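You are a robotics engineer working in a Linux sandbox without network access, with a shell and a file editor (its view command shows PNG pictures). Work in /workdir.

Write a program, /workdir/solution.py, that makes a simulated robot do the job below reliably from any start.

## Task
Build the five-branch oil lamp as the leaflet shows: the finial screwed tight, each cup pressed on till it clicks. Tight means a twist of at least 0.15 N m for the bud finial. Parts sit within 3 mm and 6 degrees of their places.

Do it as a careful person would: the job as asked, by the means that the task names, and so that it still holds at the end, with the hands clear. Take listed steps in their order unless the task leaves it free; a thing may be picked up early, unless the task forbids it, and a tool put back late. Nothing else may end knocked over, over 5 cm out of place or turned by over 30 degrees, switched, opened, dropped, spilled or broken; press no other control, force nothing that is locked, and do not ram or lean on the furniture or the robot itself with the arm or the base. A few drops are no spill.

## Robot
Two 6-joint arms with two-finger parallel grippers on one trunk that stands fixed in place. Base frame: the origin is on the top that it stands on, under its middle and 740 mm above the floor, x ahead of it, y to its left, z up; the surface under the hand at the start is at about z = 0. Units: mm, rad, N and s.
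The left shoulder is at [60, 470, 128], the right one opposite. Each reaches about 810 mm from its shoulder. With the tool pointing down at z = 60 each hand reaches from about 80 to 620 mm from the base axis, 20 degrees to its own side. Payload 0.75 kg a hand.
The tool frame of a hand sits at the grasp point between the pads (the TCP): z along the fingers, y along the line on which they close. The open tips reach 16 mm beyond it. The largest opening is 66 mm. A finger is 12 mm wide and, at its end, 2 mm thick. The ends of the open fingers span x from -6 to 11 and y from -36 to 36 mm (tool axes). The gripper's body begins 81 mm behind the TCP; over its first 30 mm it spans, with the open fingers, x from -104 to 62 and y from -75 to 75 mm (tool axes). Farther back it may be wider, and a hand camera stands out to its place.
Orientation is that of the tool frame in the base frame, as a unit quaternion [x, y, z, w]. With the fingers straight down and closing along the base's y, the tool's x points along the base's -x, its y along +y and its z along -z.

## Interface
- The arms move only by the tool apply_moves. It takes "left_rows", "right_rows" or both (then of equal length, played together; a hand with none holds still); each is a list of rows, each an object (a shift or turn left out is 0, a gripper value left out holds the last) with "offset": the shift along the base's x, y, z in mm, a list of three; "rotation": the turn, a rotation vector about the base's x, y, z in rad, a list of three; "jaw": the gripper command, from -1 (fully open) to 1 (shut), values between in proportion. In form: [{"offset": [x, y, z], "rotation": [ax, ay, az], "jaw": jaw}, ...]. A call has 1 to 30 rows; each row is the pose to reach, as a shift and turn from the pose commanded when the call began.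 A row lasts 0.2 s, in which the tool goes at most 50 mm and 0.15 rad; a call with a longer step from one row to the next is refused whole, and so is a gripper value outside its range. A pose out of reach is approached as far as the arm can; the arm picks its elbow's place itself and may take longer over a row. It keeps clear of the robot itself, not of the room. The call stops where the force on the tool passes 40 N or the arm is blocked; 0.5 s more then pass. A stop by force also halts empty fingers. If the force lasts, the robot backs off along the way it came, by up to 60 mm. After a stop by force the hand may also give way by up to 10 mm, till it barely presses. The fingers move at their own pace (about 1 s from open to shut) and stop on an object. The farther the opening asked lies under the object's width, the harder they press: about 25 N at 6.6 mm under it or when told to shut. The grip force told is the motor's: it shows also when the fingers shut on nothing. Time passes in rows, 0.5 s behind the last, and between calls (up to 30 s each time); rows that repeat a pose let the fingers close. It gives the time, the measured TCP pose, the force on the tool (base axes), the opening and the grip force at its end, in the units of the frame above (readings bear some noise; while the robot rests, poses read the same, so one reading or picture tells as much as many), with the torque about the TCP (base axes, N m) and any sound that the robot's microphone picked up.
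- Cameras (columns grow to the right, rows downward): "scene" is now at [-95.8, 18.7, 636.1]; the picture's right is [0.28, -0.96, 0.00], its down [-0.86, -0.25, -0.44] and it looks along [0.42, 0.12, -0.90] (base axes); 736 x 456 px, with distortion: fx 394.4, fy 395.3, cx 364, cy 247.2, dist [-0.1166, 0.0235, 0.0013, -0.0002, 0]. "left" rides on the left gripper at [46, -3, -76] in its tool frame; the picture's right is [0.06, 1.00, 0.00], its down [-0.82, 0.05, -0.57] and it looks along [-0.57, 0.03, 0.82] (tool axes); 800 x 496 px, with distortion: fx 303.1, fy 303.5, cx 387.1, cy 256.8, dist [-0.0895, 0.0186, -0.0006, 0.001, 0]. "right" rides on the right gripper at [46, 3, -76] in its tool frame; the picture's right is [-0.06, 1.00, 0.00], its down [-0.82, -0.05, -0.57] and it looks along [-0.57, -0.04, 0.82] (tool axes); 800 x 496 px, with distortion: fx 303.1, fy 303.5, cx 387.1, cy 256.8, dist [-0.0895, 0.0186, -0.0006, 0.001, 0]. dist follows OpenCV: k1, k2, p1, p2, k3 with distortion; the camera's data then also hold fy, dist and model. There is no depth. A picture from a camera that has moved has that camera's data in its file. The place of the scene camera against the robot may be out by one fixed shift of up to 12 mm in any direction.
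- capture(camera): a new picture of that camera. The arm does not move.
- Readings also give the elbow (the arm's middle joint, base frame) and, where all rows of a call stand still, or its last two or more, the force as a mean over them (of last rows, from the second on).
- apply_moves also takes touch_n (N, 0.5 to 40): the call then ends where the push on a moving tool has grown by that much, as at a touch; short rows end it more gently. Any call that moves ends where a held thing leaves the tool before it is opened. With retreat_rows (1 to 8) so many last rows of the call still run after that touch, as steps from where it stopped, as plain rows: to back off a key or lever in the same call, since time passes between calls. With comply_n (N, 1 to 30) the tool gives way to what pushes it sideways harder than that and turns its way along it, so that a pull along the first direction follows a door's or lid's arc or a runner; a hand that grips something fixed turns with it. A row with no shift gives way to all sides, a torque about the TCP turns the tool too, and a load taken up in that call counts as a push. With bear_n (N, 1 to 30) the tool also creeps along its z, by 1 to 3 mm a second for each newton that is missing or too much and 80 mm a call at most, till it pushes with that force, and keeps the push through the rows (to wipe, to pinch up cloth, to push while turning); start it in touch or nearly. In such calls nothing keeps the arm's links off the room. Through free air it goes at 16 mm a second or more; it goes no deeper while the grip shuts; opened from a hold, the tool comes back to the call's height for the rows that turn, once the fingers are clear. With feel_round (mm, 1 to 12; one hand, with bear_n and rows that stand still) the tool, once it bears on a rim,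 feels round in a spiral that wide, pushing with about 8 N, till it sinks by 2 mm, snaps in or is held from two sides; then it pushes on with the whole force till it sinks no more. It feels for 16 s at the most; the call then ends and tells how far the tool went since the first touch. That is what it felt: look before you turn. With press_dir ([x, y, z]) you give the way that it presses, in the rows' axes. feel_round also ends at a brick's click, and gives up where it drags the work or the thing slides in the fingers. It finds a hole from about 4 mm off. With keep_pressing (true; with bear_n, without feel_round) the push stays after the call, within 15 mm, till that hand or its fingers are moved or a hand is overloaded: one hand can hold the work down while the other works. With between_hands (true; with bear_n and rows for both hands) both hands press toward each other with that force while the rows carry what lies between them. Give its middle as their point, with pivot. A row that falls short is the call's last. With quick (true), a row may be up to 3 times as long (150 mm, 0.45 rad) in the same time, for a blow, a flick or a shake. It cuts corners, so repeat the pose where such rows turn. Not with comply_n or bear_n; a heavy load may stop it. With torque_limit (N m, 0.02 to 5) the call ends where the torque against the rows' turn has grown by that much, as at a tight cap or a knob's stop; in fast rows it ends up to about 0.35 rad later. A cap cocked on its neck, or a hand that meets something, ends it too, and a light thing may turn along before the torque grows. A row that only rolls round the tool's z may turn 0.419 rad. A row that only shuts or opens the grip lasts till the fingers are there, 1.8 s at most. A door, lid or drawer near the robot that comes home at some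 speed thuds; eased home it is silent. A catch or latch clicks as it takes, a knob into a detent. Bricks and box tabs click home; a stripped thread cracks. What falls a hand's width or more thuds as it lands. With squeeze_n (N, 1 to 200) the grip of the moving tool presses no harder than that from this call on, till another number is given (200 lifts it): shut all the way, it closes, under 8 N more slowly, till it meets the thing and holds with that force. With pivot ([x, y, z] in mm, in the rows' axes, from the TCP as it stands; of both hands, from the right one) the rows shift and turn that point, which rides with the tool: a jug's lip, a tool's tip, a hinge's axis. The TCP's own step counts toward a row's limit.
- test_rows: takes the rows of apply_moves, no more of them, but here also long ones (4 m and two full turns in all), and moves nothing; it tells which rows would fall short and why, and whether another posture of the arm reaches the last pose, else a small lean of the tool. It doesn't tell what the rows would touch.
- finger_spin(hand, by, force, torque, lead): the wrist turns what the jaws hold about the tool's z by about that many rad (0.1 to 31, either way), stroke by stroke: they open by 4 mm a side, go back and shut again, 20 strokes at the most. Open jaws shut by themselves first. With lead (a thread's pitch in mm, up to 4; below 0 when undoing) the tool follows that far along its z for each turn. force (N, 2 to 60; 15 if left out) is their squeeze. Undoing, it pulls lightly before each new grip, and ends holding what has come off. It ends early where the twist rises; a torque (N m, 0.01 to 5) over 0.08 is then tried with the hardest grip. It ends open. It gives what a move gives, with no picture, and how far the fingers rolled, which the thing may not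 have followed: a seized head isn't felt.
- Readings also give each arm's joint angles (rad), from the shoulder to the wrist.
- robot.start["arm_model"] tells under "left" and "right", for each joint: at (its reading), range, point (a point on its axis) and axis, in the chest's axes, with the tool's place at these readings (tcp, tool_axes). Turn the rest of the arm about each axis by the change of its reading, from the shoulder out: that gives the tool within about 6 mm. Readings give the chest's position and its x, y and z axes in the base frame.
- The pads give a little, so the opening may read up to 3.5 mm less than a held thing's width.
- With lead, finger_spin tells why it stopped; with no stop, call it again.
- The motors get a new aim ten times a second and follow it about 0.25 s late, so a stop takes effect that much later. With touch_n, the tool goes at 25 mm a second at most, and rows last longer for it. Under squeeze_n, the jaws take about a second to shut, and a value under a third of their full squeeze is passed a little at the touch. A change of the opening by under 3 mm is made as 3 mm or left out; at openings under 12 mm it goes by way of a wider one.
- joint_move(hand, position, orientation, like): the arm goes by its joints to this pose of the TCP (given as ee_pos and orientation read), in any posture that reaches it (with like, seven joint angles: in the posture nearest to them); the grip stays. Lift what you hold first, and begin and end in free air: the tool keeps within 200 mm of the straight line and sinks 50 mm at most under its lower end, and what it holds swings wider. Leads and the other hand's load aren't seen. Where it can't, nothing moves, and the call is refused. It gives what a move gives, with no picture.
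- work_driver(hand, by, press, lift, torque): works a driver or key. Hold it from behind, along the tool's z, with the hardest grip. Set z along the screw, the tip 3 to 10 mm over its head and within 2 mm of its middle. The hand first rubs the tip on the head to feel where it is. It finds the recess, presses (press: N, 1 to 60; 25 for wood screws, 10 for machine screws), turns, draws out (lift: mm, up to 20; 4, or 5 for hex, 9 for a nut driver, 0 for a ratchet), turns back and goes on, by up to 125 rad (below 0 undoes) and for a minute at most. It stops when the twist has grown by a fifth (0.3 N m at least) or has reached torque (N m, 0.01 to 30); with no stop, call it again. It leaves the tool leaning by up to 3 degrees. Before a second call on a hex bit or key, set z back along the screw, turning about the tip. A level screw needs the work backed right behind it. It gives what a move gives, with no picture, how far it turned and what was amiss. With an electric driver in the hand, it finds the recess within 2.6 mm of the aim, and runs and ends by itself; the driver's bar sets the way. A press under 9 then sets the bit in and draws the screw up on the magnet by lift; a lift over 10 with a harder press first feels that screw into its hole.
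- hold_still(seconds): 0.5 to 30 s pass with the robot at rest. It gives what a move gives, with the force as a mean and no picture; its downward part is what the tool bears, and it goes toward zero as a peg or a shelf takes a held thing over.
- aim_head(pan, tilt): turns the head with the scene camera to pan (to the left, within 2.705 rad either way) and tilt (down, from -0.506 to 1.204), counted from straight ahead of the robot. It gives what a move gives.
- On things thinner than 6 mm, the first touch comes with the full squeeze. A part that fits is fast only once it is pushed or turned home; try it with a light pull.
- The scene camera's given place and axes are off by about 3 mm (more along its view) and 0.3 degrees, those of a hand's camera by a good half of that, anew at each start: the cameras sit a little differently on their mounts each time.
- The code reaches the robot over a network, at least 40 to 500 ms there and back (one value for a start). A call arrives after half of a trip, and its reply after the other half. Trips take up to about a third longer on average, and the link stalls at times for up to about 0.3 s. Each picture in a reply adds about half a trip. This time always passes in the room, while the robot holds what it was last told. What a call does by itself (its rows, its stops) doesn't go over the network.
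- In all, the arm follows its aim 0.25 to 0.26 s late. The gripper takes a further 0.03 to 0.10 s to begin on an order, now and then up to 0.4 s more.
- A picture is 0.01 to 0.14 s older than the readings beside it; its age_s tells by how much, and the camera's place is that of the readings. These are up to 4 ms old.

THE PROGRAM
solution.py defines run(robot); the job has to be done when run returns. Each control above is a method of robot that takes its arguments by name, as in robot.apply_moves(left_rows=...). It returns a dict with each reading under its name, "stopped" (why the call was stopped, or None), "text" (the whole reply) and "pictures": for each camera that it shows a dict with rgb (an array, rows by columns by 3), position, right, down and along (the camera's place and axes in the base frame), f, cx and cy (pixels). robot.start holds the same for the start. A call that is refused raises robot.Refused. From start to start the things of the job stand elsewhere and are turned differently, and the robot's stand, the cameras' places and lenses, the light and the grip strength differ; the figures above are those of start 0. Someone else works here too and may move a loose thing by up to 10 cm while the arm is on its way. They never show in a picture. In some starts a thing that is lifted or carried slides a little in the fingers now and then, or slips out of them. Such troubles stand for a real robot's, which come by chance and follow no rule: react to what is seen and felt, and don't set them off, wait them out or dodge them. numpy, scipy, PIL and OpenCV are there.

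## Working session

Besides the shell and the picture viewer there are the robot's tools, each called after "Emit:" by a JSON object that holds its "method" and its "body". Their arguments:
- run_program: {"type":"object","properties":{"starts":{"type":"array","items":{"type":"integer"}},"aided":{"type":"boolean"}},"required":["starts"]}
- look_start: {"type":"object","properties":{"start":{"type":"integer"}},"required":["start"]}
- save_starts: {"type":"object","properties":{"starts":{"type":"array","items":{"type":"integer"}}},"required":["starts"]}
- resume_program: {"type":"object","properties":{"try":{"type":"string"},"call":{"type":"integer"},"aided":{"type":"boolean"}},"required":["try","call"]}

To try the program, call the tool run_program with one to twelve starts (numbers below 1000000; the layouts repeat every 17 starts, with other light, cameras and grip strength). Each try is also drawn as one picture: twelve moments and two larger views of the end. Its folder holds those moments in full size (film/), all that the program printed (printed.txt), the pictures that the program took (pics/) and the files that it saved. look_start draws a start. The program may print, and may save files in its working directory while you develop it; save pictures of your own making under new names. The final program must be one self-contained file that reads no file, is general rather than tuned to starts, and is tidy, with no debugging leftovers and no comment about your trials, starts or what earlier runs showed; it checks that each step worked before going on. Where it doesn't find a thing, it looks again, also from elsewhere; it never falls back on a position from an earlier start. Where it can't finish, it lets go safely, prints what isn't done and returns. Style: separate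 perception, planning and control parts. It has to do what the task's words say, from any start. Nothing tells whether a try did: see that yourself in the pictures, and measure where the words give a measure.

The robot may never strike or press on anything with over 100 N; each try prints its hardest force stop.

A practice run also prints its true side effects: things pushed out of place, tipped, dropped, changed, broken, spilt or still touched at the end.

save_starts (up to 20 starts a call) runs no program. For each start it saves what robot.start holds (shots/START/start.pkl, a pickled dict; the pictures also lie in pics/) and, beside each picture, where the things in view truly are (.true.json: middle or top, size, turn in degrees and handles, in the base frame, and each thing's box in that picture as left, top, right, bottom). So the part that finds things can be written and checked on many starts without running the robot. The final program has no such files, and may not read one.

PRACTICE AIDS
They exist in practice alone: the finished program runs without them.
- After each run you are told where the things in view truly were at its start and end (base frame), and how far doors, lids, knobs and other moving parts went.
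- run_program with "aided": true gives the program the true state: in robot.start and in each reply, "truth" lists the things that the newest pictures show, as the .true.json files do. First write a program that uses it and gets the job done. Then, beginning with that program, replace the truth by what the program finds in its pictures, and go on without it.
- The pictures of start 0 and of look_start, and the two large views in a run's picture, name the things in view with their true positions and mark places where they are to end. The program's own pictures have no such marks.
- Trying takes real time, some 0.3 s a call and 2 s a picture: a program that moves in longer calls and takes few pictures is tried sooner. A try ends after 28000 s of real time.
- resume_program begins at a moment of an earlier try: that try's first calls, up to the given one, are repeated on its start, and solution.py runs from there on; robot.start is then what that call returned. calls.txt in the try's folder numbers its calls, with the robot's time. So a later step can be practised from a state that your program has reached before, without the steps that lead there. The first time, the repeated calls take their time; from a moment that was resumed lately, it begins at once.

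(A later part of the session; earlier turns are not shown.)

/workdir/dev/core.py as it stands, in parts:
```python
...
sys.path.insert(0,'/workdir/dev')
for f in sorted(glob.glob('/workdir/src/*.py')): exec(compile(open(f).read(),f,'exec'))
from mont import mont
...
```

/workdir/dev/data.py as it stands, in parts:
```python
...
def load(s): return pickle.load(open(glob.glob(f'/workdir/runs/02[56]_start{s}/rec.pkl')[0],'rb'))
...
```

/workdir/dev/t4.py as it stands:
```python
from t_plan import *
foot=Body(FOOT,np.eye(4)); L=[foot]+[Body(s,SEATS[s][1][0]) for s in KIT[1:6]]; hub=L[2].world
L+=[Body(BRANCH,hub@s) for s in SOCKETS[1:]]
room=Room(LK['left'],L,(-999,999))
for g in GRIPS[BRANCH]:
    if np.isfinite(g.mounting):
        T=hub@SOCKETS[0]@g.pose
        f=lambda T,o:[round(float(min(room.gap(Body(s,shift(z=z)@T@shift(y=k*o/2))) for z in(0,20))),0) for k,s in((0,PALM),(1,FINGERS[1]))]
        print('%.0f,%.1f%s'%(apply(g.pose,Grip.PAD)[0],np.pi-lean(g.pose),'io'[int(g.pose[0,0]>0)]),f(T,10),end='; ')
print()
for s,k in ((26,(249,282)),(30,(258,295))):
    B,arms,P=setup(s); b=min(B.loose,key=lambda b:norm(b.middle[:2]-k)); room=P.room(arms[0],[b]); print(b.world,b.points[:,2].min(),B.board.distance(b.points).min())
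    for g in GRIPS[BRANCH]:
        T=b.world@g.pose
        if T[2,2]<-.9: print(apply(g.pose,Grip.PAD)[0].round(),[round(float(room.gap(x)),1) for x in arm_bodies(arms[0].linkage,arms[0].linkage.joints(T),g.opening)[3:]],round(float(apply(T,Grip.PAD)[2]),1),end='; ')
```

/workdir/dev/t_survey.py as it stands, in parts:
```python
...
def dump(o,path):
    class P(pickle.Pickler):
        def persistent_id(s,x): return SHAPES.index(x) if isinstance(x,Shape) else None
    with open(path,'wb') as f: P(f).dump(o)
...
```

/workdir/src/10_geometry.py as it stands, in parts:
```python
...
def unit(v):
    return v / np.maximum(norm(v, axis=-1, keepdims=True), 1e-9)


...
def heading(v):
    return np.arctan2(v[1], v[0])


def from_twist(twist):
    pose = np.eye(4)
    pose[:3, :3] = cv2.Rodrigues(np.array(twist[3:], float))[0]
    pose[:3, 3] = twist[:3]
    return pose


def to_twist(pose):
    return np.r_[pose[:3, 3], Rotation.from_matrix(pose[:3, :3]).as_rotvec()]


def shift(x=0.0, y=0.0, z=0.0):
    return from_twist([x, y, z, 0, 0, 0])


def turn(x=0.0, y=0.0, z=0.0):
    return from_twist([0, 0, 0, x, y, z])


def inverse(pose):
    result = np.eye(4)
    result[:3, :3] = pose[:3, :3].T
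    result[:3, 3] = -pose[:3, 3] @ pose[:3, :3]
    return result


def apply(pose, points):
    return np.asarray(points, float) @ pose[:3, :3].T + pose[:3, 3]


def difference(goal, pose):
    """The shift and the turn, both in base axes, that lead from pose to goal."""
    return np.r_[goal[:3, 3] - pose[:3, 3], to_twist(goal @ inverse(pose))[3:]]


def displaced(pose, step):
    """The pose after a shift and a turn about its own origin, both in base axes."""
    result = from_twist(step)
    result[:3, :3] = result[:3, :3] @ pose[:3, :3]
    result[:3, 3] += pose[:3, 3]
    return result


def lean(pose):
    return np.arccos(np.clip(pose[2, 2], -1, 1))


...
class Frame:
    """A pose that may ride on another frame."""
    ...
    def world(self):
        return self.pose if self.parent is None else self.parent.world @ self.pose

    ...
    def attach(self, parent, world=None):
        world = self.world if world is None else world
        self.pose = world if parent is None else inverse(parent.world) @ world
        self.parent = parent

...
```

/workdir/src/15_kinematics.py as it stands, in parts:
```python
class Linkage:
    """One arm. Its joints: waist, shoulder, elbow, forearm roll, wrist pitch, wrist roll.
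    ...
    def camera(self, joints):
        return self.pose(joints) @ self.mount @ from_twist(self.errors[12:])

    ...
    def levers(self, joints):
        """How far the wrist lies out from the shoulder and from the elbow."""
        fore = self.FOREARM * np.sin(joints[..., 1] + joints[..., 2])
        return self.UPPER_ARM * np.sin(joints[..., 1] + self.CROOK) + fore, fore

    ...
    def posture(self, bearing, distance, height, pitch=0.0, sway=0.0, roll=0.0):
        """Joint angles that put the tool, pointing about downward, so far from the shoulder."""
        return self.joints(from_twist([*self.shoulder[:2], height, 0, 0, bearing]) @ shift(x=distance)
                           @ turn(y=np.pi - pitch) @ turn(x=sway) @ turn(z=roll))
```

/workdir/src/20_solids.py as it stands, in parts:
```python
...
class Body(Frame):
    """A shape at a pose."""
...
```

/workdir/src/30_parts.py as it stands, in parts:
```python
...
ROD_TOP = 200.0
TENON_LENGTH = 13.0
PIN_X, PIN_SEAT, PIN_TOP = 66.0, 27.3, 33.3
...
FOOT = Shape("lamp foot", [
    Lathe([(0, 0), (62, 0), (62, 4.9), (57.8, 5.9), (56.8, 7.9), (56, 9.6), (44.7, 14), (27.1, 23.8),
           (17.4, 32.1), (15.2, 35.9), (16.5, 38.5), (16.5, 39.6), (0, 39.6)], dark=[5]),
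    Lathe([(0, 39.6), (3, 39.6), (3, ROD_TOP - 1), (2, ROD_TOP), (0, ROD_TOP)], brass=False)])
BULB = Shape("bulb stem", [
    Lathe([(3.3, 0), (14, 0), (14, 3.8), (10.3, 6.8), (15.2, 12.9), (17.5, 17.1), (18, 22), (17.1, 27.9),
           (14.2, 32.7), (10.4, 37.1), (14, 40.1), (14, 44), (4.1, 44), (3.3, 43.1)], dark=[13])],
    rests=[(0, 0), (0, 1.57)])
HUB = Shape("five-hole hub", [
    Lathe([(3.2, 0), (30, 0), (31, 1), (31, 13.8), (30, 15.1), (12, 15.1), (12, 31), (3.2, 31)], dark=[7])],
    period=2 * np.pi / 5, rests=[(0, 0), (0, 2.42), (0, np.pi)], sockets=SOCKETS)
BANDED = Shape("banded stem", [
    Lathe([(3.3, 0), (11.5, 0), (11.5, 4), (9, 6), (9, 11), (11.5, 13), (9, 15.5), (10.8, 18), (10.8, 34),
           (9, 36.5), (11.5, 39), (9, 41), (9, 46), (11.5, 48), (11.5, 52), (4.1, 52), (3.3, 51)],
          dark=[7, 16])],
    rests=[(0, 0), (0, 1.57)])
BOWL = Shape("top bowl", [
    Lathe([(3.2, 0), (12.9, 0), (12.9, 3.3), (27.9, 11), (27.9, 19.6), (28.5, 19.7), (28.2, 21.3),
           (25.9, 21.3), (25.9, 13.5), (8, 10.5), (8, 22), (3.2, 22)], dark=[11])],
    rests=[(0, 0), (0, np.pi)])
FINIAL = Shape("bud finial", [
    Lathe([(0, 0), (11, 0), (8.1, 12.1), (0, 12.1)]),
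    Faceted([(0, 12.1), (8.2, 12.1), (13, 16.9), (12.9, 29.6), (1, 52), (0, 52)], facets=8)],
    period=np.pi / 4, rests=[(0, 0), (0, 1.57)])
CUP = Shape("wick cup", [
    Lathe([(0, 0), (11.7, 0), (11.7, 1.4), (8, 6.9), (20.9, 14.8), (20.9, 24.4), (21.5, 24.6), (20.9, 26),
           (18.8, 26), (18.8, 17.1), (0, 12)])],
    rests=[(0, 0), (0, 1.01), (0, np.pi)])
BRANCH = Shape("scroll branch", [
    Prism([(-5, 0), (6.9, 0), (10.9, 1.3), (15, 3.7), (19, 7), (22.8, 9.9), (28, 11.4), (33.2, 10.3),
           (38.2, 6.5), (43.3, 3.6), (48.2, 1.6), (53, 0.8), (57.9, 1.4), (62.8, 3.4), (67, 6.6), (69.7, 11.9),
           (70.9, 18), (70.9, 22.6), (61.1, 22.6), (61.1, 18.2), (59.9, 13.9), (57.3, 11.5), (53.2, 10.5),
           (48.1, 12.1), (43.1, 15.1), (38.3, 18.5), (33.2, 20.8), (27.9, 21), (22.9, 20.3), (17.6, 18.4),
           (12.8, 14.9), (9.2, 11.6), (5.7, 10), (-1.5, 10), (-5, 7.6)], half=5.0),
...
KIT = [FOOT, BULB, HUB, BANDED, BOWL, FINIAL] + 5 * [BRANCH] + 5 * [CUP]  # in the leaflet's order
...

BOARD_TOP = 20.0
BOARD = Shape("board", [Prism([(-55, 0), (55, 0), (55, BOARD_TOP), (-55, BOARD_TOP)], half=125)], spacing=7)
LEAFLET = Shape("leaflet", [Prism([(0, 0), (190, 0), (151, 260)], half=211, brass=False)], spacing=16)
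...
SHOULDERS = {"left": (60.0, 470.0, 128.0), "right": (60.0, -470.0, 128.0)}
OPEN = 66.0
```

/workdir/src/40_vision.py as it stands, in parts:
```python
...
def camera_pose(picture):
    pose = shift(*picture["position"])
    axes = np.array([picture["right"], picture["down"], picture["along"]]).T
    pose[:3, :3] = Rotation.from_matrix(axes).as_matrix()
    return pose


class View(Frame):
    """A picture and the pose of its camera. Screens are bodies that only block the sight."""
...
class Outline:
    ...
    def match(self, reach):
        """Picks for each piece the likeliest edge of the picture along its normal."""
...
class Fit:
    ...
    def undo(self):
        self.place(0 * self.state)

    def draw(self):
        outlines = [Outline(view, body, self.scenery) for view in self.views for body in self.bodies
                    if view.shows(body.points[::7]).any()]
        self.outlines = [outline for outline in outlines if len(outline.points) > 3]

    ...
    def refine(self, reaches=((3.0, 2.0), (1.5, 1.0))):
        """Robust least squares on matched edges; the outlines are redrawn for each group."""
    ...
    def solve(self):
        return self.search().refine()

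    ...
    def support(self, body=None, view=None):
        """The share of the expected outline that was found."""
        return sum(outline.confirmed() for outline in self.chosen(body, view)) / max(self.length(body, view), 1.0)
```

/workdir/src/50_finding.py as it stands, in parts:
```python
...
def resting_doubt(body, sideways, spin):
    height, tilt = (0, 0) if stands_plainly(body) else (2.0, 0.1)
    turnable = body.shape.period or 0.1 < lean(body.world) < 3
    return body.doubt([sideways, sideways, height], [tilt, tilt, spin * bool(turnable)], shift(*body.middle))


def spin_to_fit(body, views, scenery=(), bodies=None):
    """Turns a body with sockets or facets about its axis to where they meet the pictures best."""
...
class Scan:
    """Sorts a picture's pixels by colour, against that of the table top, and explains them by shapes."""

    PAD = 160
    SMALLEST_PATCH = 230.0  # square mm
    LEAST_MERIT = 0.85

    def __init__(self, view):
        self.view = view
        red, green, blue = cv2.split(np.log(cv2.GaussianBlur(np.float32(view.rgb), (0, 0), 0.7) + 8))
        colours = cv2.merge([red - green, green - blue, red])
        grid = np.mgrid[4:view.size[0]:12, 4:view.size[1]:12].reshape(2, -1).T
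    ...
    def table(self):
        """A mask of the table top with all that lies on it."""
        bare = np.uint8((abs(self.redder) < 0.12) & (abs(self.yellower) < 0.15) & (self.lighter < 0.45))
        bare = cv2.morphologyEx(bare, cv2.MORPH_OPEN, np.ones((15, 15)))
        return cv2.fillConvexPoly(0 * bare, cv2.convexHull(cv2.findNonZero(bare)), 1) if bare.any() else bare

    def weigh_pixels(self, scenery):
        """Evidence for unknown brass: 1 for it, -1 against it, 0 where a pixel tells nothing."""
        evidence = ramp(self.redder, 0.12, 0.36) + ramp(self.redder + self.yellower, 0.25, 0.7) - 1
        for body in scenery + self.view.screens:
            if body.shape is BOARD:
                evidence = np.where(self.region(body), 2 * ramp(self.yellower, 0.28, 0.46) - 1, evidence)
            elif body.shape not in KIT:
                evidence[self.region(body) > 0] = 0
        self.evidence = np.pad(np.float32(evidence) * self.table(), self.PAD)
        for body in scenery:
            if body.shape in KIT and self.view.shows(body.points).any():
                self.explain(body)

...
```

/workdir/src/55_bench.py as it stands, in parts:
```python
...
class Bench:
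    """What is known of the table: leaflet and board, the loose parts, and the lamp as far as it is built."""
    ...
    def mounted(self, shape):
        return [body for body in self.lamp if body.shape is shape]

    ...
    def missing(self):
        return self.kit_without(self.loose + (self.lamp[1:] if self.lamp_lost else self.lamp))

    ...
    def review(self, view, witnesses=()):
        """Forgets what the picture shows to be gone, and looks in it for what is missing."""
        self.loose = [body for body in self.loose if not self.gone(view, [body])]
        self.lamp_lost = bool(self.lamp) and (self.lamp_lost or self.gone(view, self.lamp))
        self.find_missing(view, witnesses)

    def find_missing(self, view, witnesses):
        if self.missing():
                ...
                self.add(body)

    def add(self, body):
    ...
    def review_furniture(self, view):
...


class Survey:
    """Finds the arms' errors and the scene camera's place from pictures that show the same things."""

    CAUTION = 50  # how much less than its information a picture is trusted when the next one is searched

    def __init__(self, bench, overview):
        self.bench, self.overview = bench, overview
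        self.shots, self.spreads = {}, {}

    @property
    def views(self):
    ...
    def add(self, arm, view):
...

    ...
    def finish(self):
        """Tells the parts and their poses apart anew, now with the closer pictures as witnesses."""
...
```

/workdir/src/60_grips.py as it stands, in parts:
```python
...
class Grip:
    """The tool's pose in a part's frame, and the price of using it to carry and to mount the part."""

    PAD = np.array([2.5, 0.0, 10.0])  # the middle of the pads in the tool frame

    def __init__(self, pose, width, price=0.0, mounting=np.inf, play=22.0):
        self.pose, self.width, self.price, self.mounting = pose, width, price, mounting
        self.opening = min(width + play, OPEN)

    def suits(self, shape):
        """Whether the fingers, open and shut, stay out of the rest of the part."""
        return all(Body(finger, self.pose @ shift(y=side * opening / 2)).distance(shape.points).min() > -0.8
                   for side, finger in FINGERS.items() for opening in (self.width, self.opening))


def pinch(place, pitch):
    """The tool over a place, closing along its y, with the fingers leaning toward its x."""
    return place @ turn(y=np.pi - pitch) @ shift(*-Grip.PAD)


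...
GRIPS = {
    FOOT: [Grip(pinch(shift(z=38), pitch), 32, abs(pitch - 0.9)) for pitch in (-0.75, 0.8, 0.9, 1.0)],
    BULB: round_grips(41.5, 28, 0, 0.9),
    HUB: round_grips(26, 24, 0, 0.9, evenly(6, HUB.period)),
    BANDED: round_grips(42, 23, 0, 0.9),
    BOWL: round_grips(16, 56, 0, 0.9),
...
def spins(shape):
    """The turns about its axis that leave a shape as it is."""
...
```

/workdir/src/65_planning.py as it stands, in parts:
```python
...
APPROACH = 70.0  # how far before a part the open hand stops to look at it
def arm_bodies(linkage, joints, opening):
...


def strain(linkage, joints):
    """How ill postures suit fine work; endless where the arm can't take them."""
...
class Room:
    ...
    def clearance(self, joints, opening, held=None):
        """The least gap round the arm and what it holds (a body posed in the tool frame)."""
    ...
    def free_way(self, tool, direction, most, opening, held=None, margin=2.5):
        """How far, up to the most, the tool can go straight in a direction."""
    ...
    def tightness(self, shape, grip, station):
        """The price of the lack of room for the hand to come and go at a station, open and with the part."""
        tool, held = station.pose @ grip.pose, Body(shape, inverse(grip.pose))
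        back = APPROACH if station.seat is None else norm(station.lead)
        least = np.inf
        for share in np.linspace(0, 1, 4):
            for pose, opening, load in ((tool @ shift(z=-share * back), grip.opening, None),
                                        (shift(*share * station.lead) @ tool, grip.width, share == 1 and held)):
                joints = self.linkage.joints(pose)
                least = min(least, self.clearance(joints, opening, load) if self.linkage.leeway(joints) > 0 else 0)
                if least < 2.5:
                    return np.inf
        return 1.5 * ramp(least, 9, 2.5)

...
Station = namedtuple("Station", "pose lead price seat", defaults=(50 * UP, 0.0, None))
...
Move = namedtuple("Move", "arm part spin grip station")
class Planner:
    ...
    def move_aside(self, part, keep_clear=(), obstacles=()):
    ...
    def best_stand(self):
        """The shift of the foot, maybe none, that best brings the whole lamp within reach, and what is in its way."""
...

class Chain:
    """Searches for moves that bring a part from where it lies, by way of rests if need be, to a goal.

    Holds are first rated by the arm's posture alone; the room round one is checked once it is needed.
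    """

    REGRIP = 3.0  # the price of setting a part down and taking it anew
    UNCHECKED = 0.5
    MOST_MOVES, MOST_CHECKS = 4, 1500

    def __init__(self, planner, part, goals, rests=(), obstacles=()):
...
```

```bash
cd /workdir; cat > src/70_control.py <<'E'
# ======================================================================================
# Control, part 1: driving one soft arm
# ======================================================================================


class Setback(Exception):
    """A step did not go as meant; it may be tried again after a fresh look."""


class Arm:
    """Keeps track of one arm and leads it so that the tool, not just the command, arrives."""

    ROW_SHIFT, ROW_TURN, MOST_ROWS = 40.0, 0.135, 30
    BREAKAWAY = 0.0008  # the joint motion that is worth taking up the whole of a joint's friction for
    SMOOTH_JOINTS = [0, 2, 4]  # the others stick too much for small steps

    def __init__(self, robot, name):
        self.robot, self.name = robot, name
        self.linkage = self.nominal = Linkage(SHOULDERS[name])
        self.hand, self.held = Frame(np.eye(4)), None
        self.read(robot.start)
        self.aim = self.joints + self.sag(self.joints)
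        self.linkage = Linkage(SHOULDERS[name], inverse(self.pose) @ camera_pose(robot.start["pictures"][name]))
        self.parking = self.nominal.posture(0, 250, 290)

    @property
    def pose(self):
        return self.hand.pose

    @property
    def lag(self):
        """How far each joint's command lies beyond what merely bears the arm's weight."""
        return self.aim - self.sag(self.joints) - self.joints

    def sag(self, joints):
        shoulder, elbow = self.linkage.levers(joints)
        return np.array([0, -4.5e-5 * shoulder, -1.9e-5 * elbow, 0, 0, 0])

    def friction(self, joints):
        """The lag that each joint can be trusted to bear without moving."""
        return 0.00085 * np.array([1, 5 + 0.033 * self.linkage.levers(joints)[0], 6, 1, 1, 1])

    def excess(self):
        """The part of the lag that friction does not account for."""
        friction = self.friction(self.joints)
        return self.lag - np.clip(self.lag, -friction, friction)

    def locate(self, measured_pose):
        self.joints = self.nominal.joints(measured_pose)
        self.hand.pose = self.linkage.pose(self.joints)

    def read(self, reply):
        position, orientation, self.opening, force, torque = (
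            reply[f"{self.name}_{key}"] for key in ("ee_pos", "orientation", "opening", "wrist_force", "wrist_torque"))
        self.force, self.torque = np.array(force, float), np.array(torque, float)
        self.heard = " ".join(line for line in reply["text"].splitlines() if line.startswith("heard"))
        self.locate(from_twist([*position, *Rotation.from_quat(orientation).as_rotvec()]))

    def look(self):
        picture = self.robot.capture(camera=self.name)["pictures"][self.name]
        self.locate(camera_pose(picture) @ inverse(self.linkage.mount))
        view = View(picture, self.linkage.camera(self.joints))
        view.screens = arm_bodies(self.linkage, self.joints, self.opening)[3:]
        for finger in view.screens:
            finger.attach(view)
        return view

    def send(self, aims, opening=None):
        """Commands the joint angles one after the other, splitting steps that are too long for one row."""
        rows = [self.aim]
        for aim in aims:
            step = difference(self.nominal.pose(aim), self.nominal.pose(rows[-1]))
            count = int(max(norm(step[:3]) / 47, norm(step[3:]) / 0.144)) + 1
            rows.extend(np.linspace(rows[-1], aim, count + 1)[1:])
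        for first in range(1, len(rows), self.MOST_ROWS):
            self.play(rows[first:first + self.MOST_ROWS], opening)

    def play(self, aims, opening):
        begin = self.nominal.pose(self.aim)
        steps = [difference(self.nominal.pose(aim), begin).tolist() for aim in aims]
        rows = [{"offset": step[:3], "rotation": step[3:]} for step in steps]
        if opening is not None:
            rows[0]["jaw"] = float(np.clip(1 - 2 * opening / OPEN, -1, 1))
        reply = self.robot.apply_moves(**{f"{self.name}_rows": rows})
        self.read(reply)
        self.aim = aims[-1]
        if reply["stopped"]:
            self.aim = self.aim - self.lag
            raise Setback(reply["stopped"])

    def follow(self, path, opening=None):
        """Leads the joints along the path; the command runs ahead by what sag and friction take."""
        lag, before, aims = self.lag - self.excess(), self.joints, []
        for joints in path:
            friction = self.friction(joints)
            lag = np.clip(lag + friction * (joints - before) / self.BREAKAWAY, -friction, friction)
            aims.append(joints + self.sag(joints) + lag)
            before = joints
        self.send(aims, opening)

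    def swing(self, goal, opening=None):
        """Moves straight in joint space through free air, easing in and out."""
        probes = [self.linkage.pose(joints) for joints in np.linspace(self.joints, goal, 9)]
        steps = np.array([difference(after, before) for before, after in zip(probes, probes[1:])])
        rows = 8 * max(norm(steps[:, :3], axis=1).max() / self.ROW_SHIFT,
                       norm(steps[:, 3:], axis=1).max() / self.ROW_TURN)
        shares = np.cumsum([0.5] + [1] * int(max(rows - 0.3, 0)) + [0.6, 0.2, 0])
        self.follow(self.joints + np.outer(shares / shares[-1], goal - self.joints), opening)
        self.aim = self.aim - self.excess()

    def glide(self, goal, pace=15.0):
        """Moves the tool on a straight line, by so many mm a row."""
        step = difference(goal, self.pose)
        if norm(step[3:]) < 0.005:
            step[3:] = 0
        count = int(max(norm(step[:3]) / pace, norm(step[3:]) / self.ROW_TURN)) + 1
        shares = np.minimum(np.arange(1, count + 2) / count, 1)
        self.follow(self.linkage.joints(np.array([displaced(self.pose, share * step) for share in shares])))

    def nudge(self, step, point=None):
        """Shifts a point that rides with the tool (else the TCP) by a few mm; the tool's lean gives a little."""
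        local = np.zeros(3) if point is None else apply(inverse(self.pose), point)
        axes = np.eye(6)[self.SMOOTH_JOINTS]
        rates = np.array([apply(self.linkage.pose(self.joints + 1e-4 * axis), local) - apply(self.pose, local)
                          for axis in axes]) / 1e-4
        aim = self.aim + np.linalg.solve(rates @ rates.T + 100 * np.eye(3), rates @ step) @ axes
        self.send([aim, aim])

    def push(self, step):
        """Shifts the command, whatever the tool does: against something the push grows with it."""
        aim = self.nominal.joints(shift(*step) @ self.nominal.pose(self.aim))
        self.send([aim, aim])

    def roll(self, angle):
        count = int(abs(angle) / self.ROW_TURN) + 1
        self.send(self.aim + np.outer(np.arange(1, count + 1) / count, [0, 0, 0, 0, 0, angle]))

    def trim(self, goal, sideways=0.6, upward=1.2):
        """Takes out what is left of the way to the goal."""
        for _ in range(6):
            miss = difference(goal, self.pose)[:3]
            if norm(miss[:2]) < sideways and abs(miss[2]) < upward:
                return
            if norm(miss) > 5:
                self.glide(goal, 5)
            else:
                self.nudge(0.8 * miss)

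    def grip(self, opening):
        self.send([self.aim], opening)
E
cat > src/75_watching.py <<'E'
E
python - <<'E'
p='/workdir/src/55_bench.py'; s=open(p).read()
s=s.replace('''

class Survey:''','''
    def locate(self, part, views):
        """Measures a part that lies about where it is known to; tells whether it is there."""
        fit = Fit(views, [part], [resting_doubt(part, 3, 0.05)], self.bodies()).solve()
        if part.shape in (HUB, FINIAL) and len(views) == 1:
            spin_to_fit(part, views, self.bodies())
        doubts = [part.doubt(1, 0.01, shift(*part.middle))] + [view.doubt(0.5, 0.001) for view in views[:-1]]
        if Fit(views, [part], doubts, self.bodies()).refine().support(view=views[-1]) > self.LEAST_SUPPORT:
            return True
        fit.undo()
        return False

    def locate_held(self, part, view):
        """Measures how a part sits between the fingers, where it may have slid; tells whether it is there."""
        pads, outcomes = part.parent.world @ shift(*PAD), []
        for slide, swivel, handicap in ((0.7, 0.02, 0), (3, 0.1, 0.04), (6, 0.25, 0.08)):
            doubt = part.doubt([slide, 0.4, slide], [0.1 * swivel + 0.01, swivel, 0.1 * swivel + 0.01], pads)
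            fit = Fit([view], [part], [doubt], self.lamp).solve()
            outcomes.append((fit.support() - handicap, part.pose))
            fit.undo()
        support, part.pose = max(outcomes, key=lambda outcome: outcome[0])
        return support > self.LEAST_SUPPORT

    def locate_lamp(self, views, bearer):
        """Measures the lamp, and above all the piece that is to bear the next part; tells whether it is there."""
        doubts = [self.foot.doubt([3, 3, 1], 0)] + [hub.doubt(0, [0, 0, 0.04]) for hub in self.mounted(HUB)]
        coarse = Fit(views, self.lamp, doubts).solve()
        doubts = [self.foot.doubt(1, 0)] + [view.doubt(0.15, 0) for view in views[:-1]]
        doubts += [body.doubt(*PLAY[body.shape]) for body in self.lamp if body.shape is HUB or body is bearer is not self.foot]
        if Fit(views, self.lamp, doubts).refine().support() > self.LEAST_SUPPORT:
            return True
        coarse.undo()
        return False


class Survey:''')
open(p,'w').write(s)
p='/workdir/src/30_parts.py'; s=open(p).read()
s=s.replace("\nBOARD_TOP = 20.0","""# How loosely each part sits: shifts and turns in its own axes.
PLAY = {BULB: (0.3, 0), HUB: (0.3, [0, 0, 0.02]), BANDED: (0.3, 0), BOWL: (0.3, 0), FINIAL: (0.3, [0, 0, 0.05]),
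        BRANCH: (0.5, 0.02), CUP: (0.5, [0.02, 0.02, 0])}

BOARD_TOP = 20.0""")
s+="PAD = np.array([2.5, 0.0, 10.0])  # the middle of the finger pads in the tool frame\n"
open(p,'w').write(s)
p='/workdir/src/60_grips.py'; s=open(p).read()
s=s.replace("    PAD = np.array([2.5, 0.0, 10.0])  # the middle of the pads in the tool frame\n\n","").replace("Grip.PAD","PAD"); open(p,'w').write(s)
p='/workdir/src/50_finding.py'; s=open(p).read()
s=s.replace("self.PAD","self.MARGIN").replace("    PAD = 160","    MARGIN = 160"); open(p,'w').write(s)
E
sed -i 's/Grip.PAD/PAD/' dev/t_plan.py dev/t4.py; rm src/75_watching.py
cat > src/80_skills.py <<'E'
# ======================================================================================
# Control, part 2: looking round, carrying parts and mounting them
# ======================================================================================


class Worker:
    """Both arms, one at work while the other is parked, and the head."""

    # Bearing toward the other arm, distance, height, pitch, sway and roll of a hand that looks over the table.
    LOOKOUTS = ((0.95, 250, 290, -0.2, 0, 0), (0.6, 400, 260, 0, 0, -1.3), (0.15, 380, 130, 0.1, 0, -1.4),
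                (0.7, 240, 140, 0.2, 0.45, 0), (0.7, 240, 140, 0.2, -0.45, 0), (0.95, 400, 260, 0, 0, 1.5),
                (1.25, 400, 250, -0.1, 0, 0.3))
    HEAD = (0.0, 1.0)

    def __init__(self, robot):
        self.robot = robot
        self.arms = [Arm(robot, name) for name in SHOULDERS]
        self.bench = Bench()
        self.planner = Planner(self.bench, self.arms)
        self.head_error = np.eye(4)

    # Getting about

    def unfold(self):
        for arm in self.arms:
            arm.swing(arm.joints - [0, 0.13, 0, 0, 0, 0])
            arm.swing(arm.parking)
        self.robot.aim_head(pan=self.HEAD[0], tilt=self.HEAD[1])

    def travel(self, arm, goal, opening=None):
        route = self.planner.room(arm).route(arm.joints, goal, max(arm.opening, opening or 0), arm.held)
        if route is None:
            raise Setback("there is no free way for the arm")
        for joints in route:
            arm.swing(joints, opening)

    def park(self, arm):
        if abs(arm.joints - arm.parking).max() > 0.1:
            self.travel(arm, arm.parking)

    def withdraw(self, arm, part):
        """Draws the open hand back from a part."""
        way = self.planner.room(arm, [part]).free_way(arm.pose, -arm.pose[:3, 2], APPROACH, arm.opening, margin=-2)
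        arm.glide(arm.pose @ shift(z=-way), 12)

    # Looking round

    def overview(self):
        picture = self.robot.capture(camera="scene")["pictures"]["scene"]
        return View(picture, self.head_error @ camera_pose(picture))

    def lookouts(self, arm):
        """Pictures of the hand's camera from all over its side of the table."""
        inward = -np.sign(arm.linkage.shoulder[1])
        for lookout in self.LOOKOUTS:
            joints = arm.linkage.posture(*np.multiply(lookout, [inward, 1, 1, 1, inward, inward]))
            if self.planner.room(arm).clearance(joints, OPEN) > 20:
                self.travel(arm, joints, OPEN)
                yield arm.look()

    def survey(self):
        view = self.overview()
        given = view.pose
        self.bench.review_furniture(view)
        self.bench.review(view)
        survey = Survey(self.bench, view)
        for arm in self.arms:
            for shot in self.lookouts(arm):
                survey.add(arm, shot)
            self.park(arm)
        survey.finish()
        self.head_error = view.pose @ inverse(given) @ self.head_error

    def take_stock(self):
        """Checks where everything lies; what the scene camera doesn't show is looked for with the hands."""
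        for arm in self.arms:
            self.park(arm)
        views = [self.overview()]
        self.bench.review_furniture(views[0])
        self.bench.review(views[0])
        for arm in self.arms:
            for view in self.lookouts(arm) if self.bench.missing() else ():
                self.bench.find_missing(view, views)
                if not self.bench.missing():
                    break
            self.park(arm)

    # Carrying

    def grasp(self, move):
        """Closes in on a part, looking at it on the way, and shuts the fingers on it."""
        arm, part, grip = move.arm, move.part, move.grip
        part.pose = part.pose @ move.spin
        self.travel(arm, arm.linkage.joints(part.world @ grip.pose @ shift(z=-APPROACH)), grip.opening)
        views = []
        for way in (20, 0):
            views.append(arm.look())
            if not self.bench.locate(part, views):
                raise Setback(f"the {part.shape.name} is not where it was")
            arm.glide(shift(z=1) @ part.world @ grip.pose @ shift(z=-way), 4 + way / 2)
        arm.trim(part.world @ grip.pose)
        arm.grip(0)
        if abs(arm.opening - grip.width + 1) > 3.5:
            arm.grip(grip.opening)
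            raise Setback(f"the fingers did not get hold of the {part.shape.name}")
        pads = shift(*PAD)
        slip = to_twist(inverse(arm.pose @ pads) @ part.world @ grip.pose @ pads) * [1, 0, 1, 0, 1, 0]
        return arm.pose @ pads @ from_twist(slip) @ inverse(grip.pose @ pads)

    def pick(self, move):
        arm, part = move.arm, move.part
        part.attach(arm.hand, self.grasp(move))
        self.bench.loose.remove(part)
        arm.held = part
        arm.glide(shift(z=50) @ arm.pose, 10)
        self.check_hold(arm, arm.look())

    def check_hold(self, arm, view):
        if not self.bench.locate_held(arm.held, view):
            raise Setback(f"the {arm.held.shape.name} does not show in the hand as it should")

    def carry(self, arm, station):
        """Brings what the arm holds into the free air at a station."""
        self.travel(arm, arm.linkage.joints(shift(*station.lead) @ station.pose @ inverse(arm.held.pose)))

    def release(self, arm, opening):
        part, arm.held = arm.held, None
        part.attach(None)
        arm.grip(opening)
        return part

    def set_down(self, arm, station, opening):
        part = arm.held
        self.carry(arm, station)
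        self.check_hold(arm, arm.look())
        arm.glide(shift(z=4) @ station.pose @ inverse(part.pose), 8)
        self.sink(arm, part.shape.middle, apply(station.pose, part.shape.middle), 0.3, sideways=4)
        self.release(arm, opening).pose = shift(*(part.middle - apply(station.pose, part.shape.middle))[:2]) @ station.pose
        self.bench.loose.append(part)
        self.withdraw(arm, part)
        self.bench.locate(part, [arm.look()])

    def slide_foot(self, move):
        arm, foot = move.arm, move.part
        self.grasp(move)
        step = move.station.pose[:3, 3] - foot.world[:3, 3]
        goal, begin = shift(*step[:2]) @ arm.pose, arm.pose
        count = int(norm(step) / 4) + 1
        for _ in range(2 * count):
            left = difference(goal, arm.pose)[:2]
            if left @ unit(step[:2]) < 2:
                break
            arm.push([*(unit(left) * min(norm(left), 8)), 0])
        arm.glide(arm.pose)
        foot.pose = shift(*difference(arm.pose, begin)[:2]) @ foot.pose
        arm.grip(move.grip.opening)
        self.withdraw(arm, foot)
        if not self.bench.locate(foot, [arm.look()]):
            raise Setback("the foot did not come along")

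    # Mounting

    def sink(self, arm, tip, mouth, depth, sideways=0.5):
        """Lowers the tip of what is held in small steps to so far under the mouth; False if it meets something."""
        free = []
        for _ in range(30):
            point = apply(arm.held.world, tip)
            miss, height = (mouth - point)[:2], (point - mouth)[2]
            if height < -depth:
                return True
            if len(free) > 1 and arm.force[2] > np.median(free) + 4:
                return False
            if height > 0.5 or len(free) < 2:
                free.append(arm.force[2])
            steering = height > -0.7
            down = np.clip(height / 2 + 0.5, 1, 3) * (not steering or norm(miss) < sideways + 0.3 * max(height, 0))
            arm.nudge([*(0.7 * miss * steering), -down], point)
        return False

    def gauge(self, arm, station):
        """Measures the seat from three places side by side, and then what is held."""
        room, middle, views = self.planner.room(arm), shift(*station.lead) @ station.pose @ inverse(arm.held.pose), []
        for side in (1, -1):
            across = side * middle[:3, 1]
            arm.glide(shift(*across * room.free_way(middle, across, 40, arm.opening, arm.held, margin=8)) @ middle)
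            views.append(arm.look())
            views[-1].screens.append(Body(arm.held.shape, arm.held.world))
        arm.glide(middle)
        views.append(arm.look())
        self.check_hold(arm, views[-1])
        views[-1].screens.append(Body(arm.held.shape, arm.held.world))
        if not self.bench.locate_lamp(views, station.seat.parent):
            raise Setback("the lamp is not where it was")

    def poise(self, arm, pose):
        """Holds the part in a pose; one that is round keeps its turn about its axis."""
        if arm.held.shape is not BRANCH:
            pose = pose @ turn(z=heading((inverse(pose) @ arm.held.world)[:3, 0]))
        arm.glide(pose @ inverse(arm.held.pose), 6)

    def enter(self, arm, mouth, depth):
        """Sets the hole in the held part's underside over a peg whose top is at the mouth (a pose)."""
        ahead = unit(arm.pose[:3, 0] * [1, 1, 0])
        for along, across in ((0, 0), (1.3, 0), (-1.3, 0), (0, 1.3), (0, -1.3), (2.6, 0), (-2.6, 0)):
            self.poise(arm, mouth @ shift(z=6))
            self.check_hold(arm, arm.look())
            if self.sink(arm, np.zeros(3), mouth[:3, 3] + along * ahead + across * np.cross(UP, ahead), depth):
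                return
        raise Setback(f"the {arm.held.shape.name} does not go on")

    def leave_on(self, arm, seat, opening):
        part = self.release(arm, opening)
        part.attach(seat, seat.world @ turn(z=heading((inverse(seat.world) @ part.world)[:3, 0])))
        self.bench.lamp.append(part)
        return part

    def inspect(self, arm, part):
        self.withdraw(arm, part)
        self.bench.locate_lamp([arm.look()], part)

    def stack(self, move):
        arm, part, seat = move.arm, move.part, move.station.seat
        self.enter(arm, self.bench.foot.world @ shift(z=ROD_TOP), 4)
        height = (part.world - seat.world)[2, 3]
        left = height - self.planner.room(arm).free_way(arm.pose, -UP, height, move.grip.opening, margin=2)
        for stride in (8, 14, 22, 32, 42, 50):
            height = max(height - stride, left, 3)
            self.poise(arm, seat.world @ shift(z=height))
            if height <= max(left, 3):
                break
        self.inspect(arm, self.leave_on(arm, seat, move.grip.opening))

    def screw(self, move):
        arm, part, seat = move.arm, move.part, move.station.seat
        arm.roll(-2.36 - arm.joints[5])
        self.enter(arm, self.bench.foot.world @ shift(z=ROD_TOP), 3)
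        self.sink(arm, np.zeros(3), apply(self.bench.foot.world, ROD_TOP * UP), 8)
        for stroke in range(16):
            if self.tighten(arm):
                break
            arm.grip(38)
            arm.roll(-np.pi / 4 * round((arm.joints[5] + 2.36) / (np.pi / 4)))
            height = max(ROD_TOP - 5 - 0.7 * stroke - seat.pose[2, 3], 0) + move.grip.pose[2, 3]
            arm.trim(displaced(arm.pose, [*(apply(seat.world, height * UP) - arm.pose[:3, 3]), 0, 0, 0]), 0.7, 2)
            arm.grip(0)
        self.inspect(arm, self.leave_on(arm, seat, OPEN))

    def tighten(self, arm):
        """One stroke of the wrist; tells whether the finial came tight in it."""
        while arm.joints[5] < 2.3:
            twist = abs(arm.torque[2])
            arm.roll(min(0.4 if twist < 0.1 else 0.12, 2.4 - arm.joints[5]))
            if abs(arm.torque[2]) > 0.3:
                return True
        return False

    def plug(self, move):
        arm, part, seat = move.arm, move.part, move.station.seat
        tip = -TENON_LENGTH * UP
        self.poise(arm, seat.world @ shift(z=TENON_LENGTH + 6))
        self.check_hold(arm, arm.look())
        if not self.sink(arm, tip, seat.world[:3, 3], TENON_LENGTH):
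            raise Setback("the tenon does not go in")
        self.inspect(arm, self.leave_on(arm, seat, move.grip.opening))

    def press(self, move):
        arm, seat = move.arm, move.station.seat
        self.enter(arm, seat.world @ shift(z=PIN_TOP - PIN_SEAT), 2)
        light = arm.force[2]
        while "snap" not in arm.heard and arm.force[2] < light + 28:
            arm.push(-2.5 * UP)
        self.poise(arm, seat.world)
        self.inspect(arm, self.leave_on(arm, seat, move.grip.opening))

    def perform(self, move):
        self.pick(move)
        if move.station.seat is None:
            self.set_down(move.arm, move.station, move.grip.opening)
        else:
            self.carry(move.arm, move.station)
            self.gauge(move.arm, move.station)
            {FINIAL: self.screw, BRANCH: self.plug, CUP: self.press}.get(move.part.shape, self.stack)(move)
E
cat > src/90_job.py <<'E'
# ======================================================================================
# The job
# ======================================================================================


class Job:
    def __init__(self, robot):
        self.worker = Worker(robot)
        self.bench, self.planner = self.worker.bench, self.worker.planner

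    def begin(self):
        self.worker.unfold()
        self.worker.survey()

    def step(self):
        bench, planner = self.bench, self.planner
        self.worker.take_stock()
        if len(bench.lamp) == 1:
            step, blocking = planner.best_stand()
            moved = Body(FOOT, shift(*step) @ bench.foot.world)
            if blocking:
                return self.worker.perform(planner.move_aside(blocking[0], [moved]))
            if step.any():
                return self.worker.slide_foot(planner.slide(step))
        shape = KIT[len(bench.lamp)]
        parts = sorted((body for body in bench.loose if body.shape is shape), key=lambda body: norm(body.middle - bench.foot.middle))
        move = next(filter(None, map(planner.next_move, parts)), None)
        if not move:
            raise Setback(f"no way to mount a {shape.name}")
        self.worker.perform(move)


def run(robot):
    job = Job(robot)
    job.begin()
    while len(job.bench.lamp) < len(KIT):
        job.step()
E
python - <<'E'
p='/workdir/src/65_planning.py'; s=open(p).read()
s=s.replace('''

class Chain:''','''
    def slide(self, step):
        """A move that shifts the foot over the table without turning it, or None."""
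        foot, options = self.bench.foot, []
        for arm in self.arms:
            room = self.room(arm, [foot])
            for grip in GRIPS[FOOT]:
                for spin in spins(FOOT):
                    track = [Station(shift(*share * step) @ foot.world @ spin, 0 * UP) for share in (0, 0.5, 1)]
                    price = grip.price + sum(strain(arm.linkage, arm.linkage.joints(station.pose @ grip.pose))
                                             for station in track)
                    options.append((price, room, track, Move(arm, foot, spin, grip, track[-1])))
        return next((move for price, room, track, move in sorted(options, key=lambda option: option[0])
                     if all(np.isfinite(room.tightness(None, move.grip, station)) for station in track)), None)


class Chain:''')
s=s.replace("tool, held = station.pose @ grip.pose, Body(shape, inverse(grip.pose))","tool, held = station.pose @ grip.pose, shape and Body(shape, inverse(grip.pose))")
open(p,'w').write(s)
E
cat > dev/hooks.py <<'E'

# ---- development hooks (not part of the final program) ----
import pickle,sys,time,os,traceback,glob
sys.path.insert(0,'/workdir/dev')
cv2.setNumThreads(1); np.set_printoptions(precision=2,suppress=True,linewidth=200)
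_G=globals(); _K=np.array([1,1,1,57.3,57.3,57.3])
class _D: calls=0; depth=0; f=None; robot=None; pics=0; shots=[]; sinking=None
def log(*a): print(' '*_D.depth+' '.join(('%.2f'%x if isinstance(x,(float,np.floating)) else str(x)) for x in a),file=_D.f,flush=True)
class _Robot:
    def __init__(s,r): s.r=r; s.start=r.start; s.Refused=r.Refused
    def __getattr__(s,n):
        def f(**k):
            _D.calls+=1; x=getattr(s.r,n)(**k)
            if x.get('stopped'): log('!! STOP',x['stopped'])
            for l in x['text'].split('\n'):
                if l.startswith('heard'): log('!!',l,'#%d'%_D.calls)
            return x
        return f
_names={id(v):k for k,v in _G.items() if isinstance(v,(Shape,type)) and not k.startswith('_')}
class _P(pickle.Pickler):
    def persistent_id(s,x): return 'robot' if isinstance(x,_Robot) else _names.get(id(x))
class _U(pickle.Unpickler):
    def persistent_load(s,k): return _D.robot if k=='robot' else _G[k]
def _dump(o,p):
    with open(p,'wb') as f: _P(f).dump(o)
def _load(p): return _U(open(p,'rb')).load()
def _desc(a):
    if isinstance(a,Move):
        g=a.grip.pose; return '%s %s at %s grip %s lean %.2f%s -> %s %s q %s'%(a.arm.name,a.part.shape.name,a.part.middle.round(),apply(g,PAD).round(),np.pi-lean(g),'io'[int(g[0,0]>0)],'seat' if a.station.seat else 'table',a.station.pose[:3,3].round(),a.arm.linkage.joints(a.station.pose@g))
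    return a.name if isinstance(a,Arm) else a.shape.name if isinstance(a,Body) else ''
def _trace(cls,name,save=False,args=False):
    f=getattr(cls,name,None)
    if f is None: return
    def g(self,*a,**k):
        log(name,'#%d'%_D.calls,'t%.0f'%(time.time()-_D.t0),*([_desc(x) for x in a] if args else []))
        if save: _dump((_D.job,self,name,a),'state_%d_%s.pkl'%(_D.calls,name))
        _D.depth+=1
        try:
            r=f(self,*a,**k)
            if isinstance(r,(bool,np.bool_)): log('->',r)
            return r
        except Setback as e:
            if not hasattr(e,'seen'): e.seen=1; log('!! SETBACK',e,'#%d'%_D.calls); print('setback #%d'%_D.calls,e)
            raise
        finally: _D.depth-=1
    setattr(cls,name,g)
_vi=View.__init__
def _v(s,p,*a):
    _vi(s,p,*a); s.n=_D.calls; s.meta={k:v for k,v in p.items() if k!='rgb'}
    if _D.f: cv2.imwrite('v%d.png'%s.n,s.rgb[...,::-1])
View.__init__=_v
def _shot(tag,views,bodies):
    for v in views: _D.shots.append((tag,v.n,v.meta,v.world,[(b.shape,b.world) for b in v.screens],[(b.shape,b.world) for b in bodies]))
    f=Fit(views,bodies,[]); f.draw()
    for o in f.outlines: o.match(1.0)
    return f
def _wrapfit(name,get):
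    f=getattr(Bench,name)
    def g(self,*a):
        views,bodies,watch=get(self,*a); before=[b.world for b in watch]; r=f(self,*a); fit=_shot(name,views,bodies)
        ch=[to_twist(inverse(watch[0].parent.world@shift(*PAD))@watch[0].world@inverse(before[0])@watch[0].parent.world@shift(*PAD))*_K] if name=='locate_held' else [difference(b.world,w)*_K for b,w in zip(watch,before)]
        log(name,'v%d'%views[-1].n,r,np.array([fit.support(view=v) for v in views]),fit.support(watch[-1]),*ch); return r
    setattr(Bench,name,g)
_wrapfit('locate',lambda s,p,v:(v,[p],[p])); _wrapfit('locate_held',lambda s,p,v:([v],[p],[p])); _wrapfit('locate_lamp',lambda s,v,b:(v,s.lamp,list(dict.fromkeys([s.foot,b]))))
def _wraparm(name):
    f=getattr(Arm,name)
    def g(s,*a,**k):
        f(s,*a,**k); ex=difference(s.linkage.pose(s.joints+s.excess()),s.pose)[:3]
        x=['miss',difference(a[0],s.pose)*_K] if name in('glide','trim') else ['miss',difference(s.linkage.pose(a[0]),s.pose)[:3]] if name=='swing' else [np.array(a[0]),'Tz',s.torque[2],'q5',s.joints[5],s.pose[:3,3]] if name=='roll' else [s.opening] if name=='grip' else [np.array(a[0]),'at',apply(s.held.world,_D.sinking[0])-_D.sinking[1] if _D.sinking and s.held else s.pose[:3,3]]
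        log('.'+name,'#%d'%_D.calls,*x,'F',s.force,'ex',ex.round(1))
    setattr(Arm,name,g)
exec(open('/workdir/dev/case.py').read())
for _n in 'glide trim swing roll grip nudge push'.split(): _wraparm(_n)
for _c in [c for c in list(_G.values()) if isinstance(c,type) and c.__name__ in('Worker','Fitter','Job','Porter','Scout')]:
    if 'sink' in _c.__dict__:
        def _sk(s,arm,tip,mouth,*a,_f=_c.sink,**k): _D.sinking=(tip,mouth); return _f(s,arm,tip,mouth,*a,**k)
        _c.sink=_sk
    for _n in 'survey take_stock grasp carry set_down gauge enter sink inspect tighten recover rub'.split():
        if _n in _c.__dict__: _trace(_c,_n)
    for _n in 'step stack screw plug press'.split():
        if _n in _c.__dict__: _trace(_c,_n,True)
    for _n in 'perform slide_foot'.split():
        if _n in _c.__dict__: _trace(_c,_n,False,True)
_run=run; _ji=Job.__init__
def _j(s,r): _D.job=s; _ji(s,r)
Job.__init__=_j
def run(robot):
    _D.f=open('trace.txt','w'); _D.robot=_Robot(robot); _D.t0=time.time()
    try:
        if RESUME:
            _D.job,obj,name,a=_load('/workdir/runs/%s/state_%d_%s.pkl'%RESUME); _D.calls=RESUME[1]; resumed(_D.job,obj,name,a)
        else: _run(_D.robot)
    except Exception: log(traceback.format_exc()); print(traceback.format_exc()[-600:])
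    finally:
        _dump(_D.shots,'shots.pkl'); print('calls',_D.calls,'real %.0f cpu %.0f'%(time.time()-_D.t0,time.process_time()),'lamp',len(_D.job.bench.lamp))
E
cat > dev/case.py <<'E'
RESUME=None
E
cat > build.py <<'E'
import glob,sys
s='\n\n'.join(open(f).read() for f in sorted(glob.glob('/workdir/src/*.py')))
if 'final' not in sys.argv:
    s='import os\nos.environ["OMP_NUM_THREADS"]=os.environ["OPENBLAS_NUM_THREADS"]="1"\n'+s+open('/workdir/dev/hooks.py').read().replace("exec(open('/workdir/dev/case.py').read())",open('/workdir/dev/case.py').read())
open('/workdir/solution.py','w').write(s); exec(compile(s,'solution.py','exec'),{}); print(s.count('\n'),'lines')
E
python build.py; cd dev; python -c "
from core import *
print([(apply(g.pose,PAD).round().tolist(),round(np.pi-lean(g.pose),2)) for g in GRIPS[BRANCH] if g.opening<22 or g.width==23][:30],len(GRIPS[BRANCH])); print([g.suits(FOOT) for g in GRIPS[FOOT]])"; cat /workdir/runs/018_start6/calls.txt | head -5
```

```text
2143 lines
[([0.0, 3.0, -1.0], np.float64(1.57)), ([0.0, 3.0, -1.0], np.float64(1.57)), ([0.0, 3.0, -1.0], np.float64(1.57)), ([0.0, -3.0, -1.0], np.float64(1.57)), ([0.0, -3.0, -1.0], np.float64(1.57)), ([0.0, -3.0, -1.0], np.float64(1.57)), ([14.0, 3.0, 10.0], np.float64(1.33)), ([14.0, 3.0, 10.0], np.float64(1.57)), ([14.0, -3.0, 10.0], np.float64(1.33)), ([14.0, -3.0, 10.0], np.float64(1.57)), ([41.0, 3.0, 11.0], np.float64(1.79)), ([41.0, 3.0, 11.0], np.float64(1.57)), ([41.0, 3.0, 11.0], np.float64(1.36)), ([41.0, -3.0, 11.0], np.float64(1.79)), ([41.0, -3.0, 11.0], np.float64(1.57)), ([41.0, -3.0, 11.0], np.float64(1.36)), ([0.0, 3.0, -1.0], np.float64(1.57)), ([0.0, 3.0, -1.0], np.float64(1.57)), ([0.0, 3.0, -1.0], np.float64(1.57)), ([0.0, -3.0, -1.0], np.float64(1.57)), ([0.0, -3.0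, -1.0], np.float64(1.57)), ([0.0, -3.0, -1.0], np.float64(1.57)), ([14.0, 3.0, 10.0], np.float64(1.57)), ([14.0, 3.0, 10.0], np.float64(1.33)), ([14.0, -3.0, 10.0], np.float64(1.57)), ([14.0, -3.0, 10.0], np.float64(1.33)), ([41.0, 3.0, 11.0], np.float64(1.36)), ([41.0, 3.0, 11.0], np.float64(1.57)), ([41.0, 3.0, 11.0], np.float64(1.79)), ([41.0, -3.0, 11.0], np.float64(1.36))] 134
[True, True, True, True]
1 4.7 s apply_moves
2 7.2 s apply_moves
3 11.3 s apply_moves
4 11.7 s capture
5 13.8 s apply_moves
```

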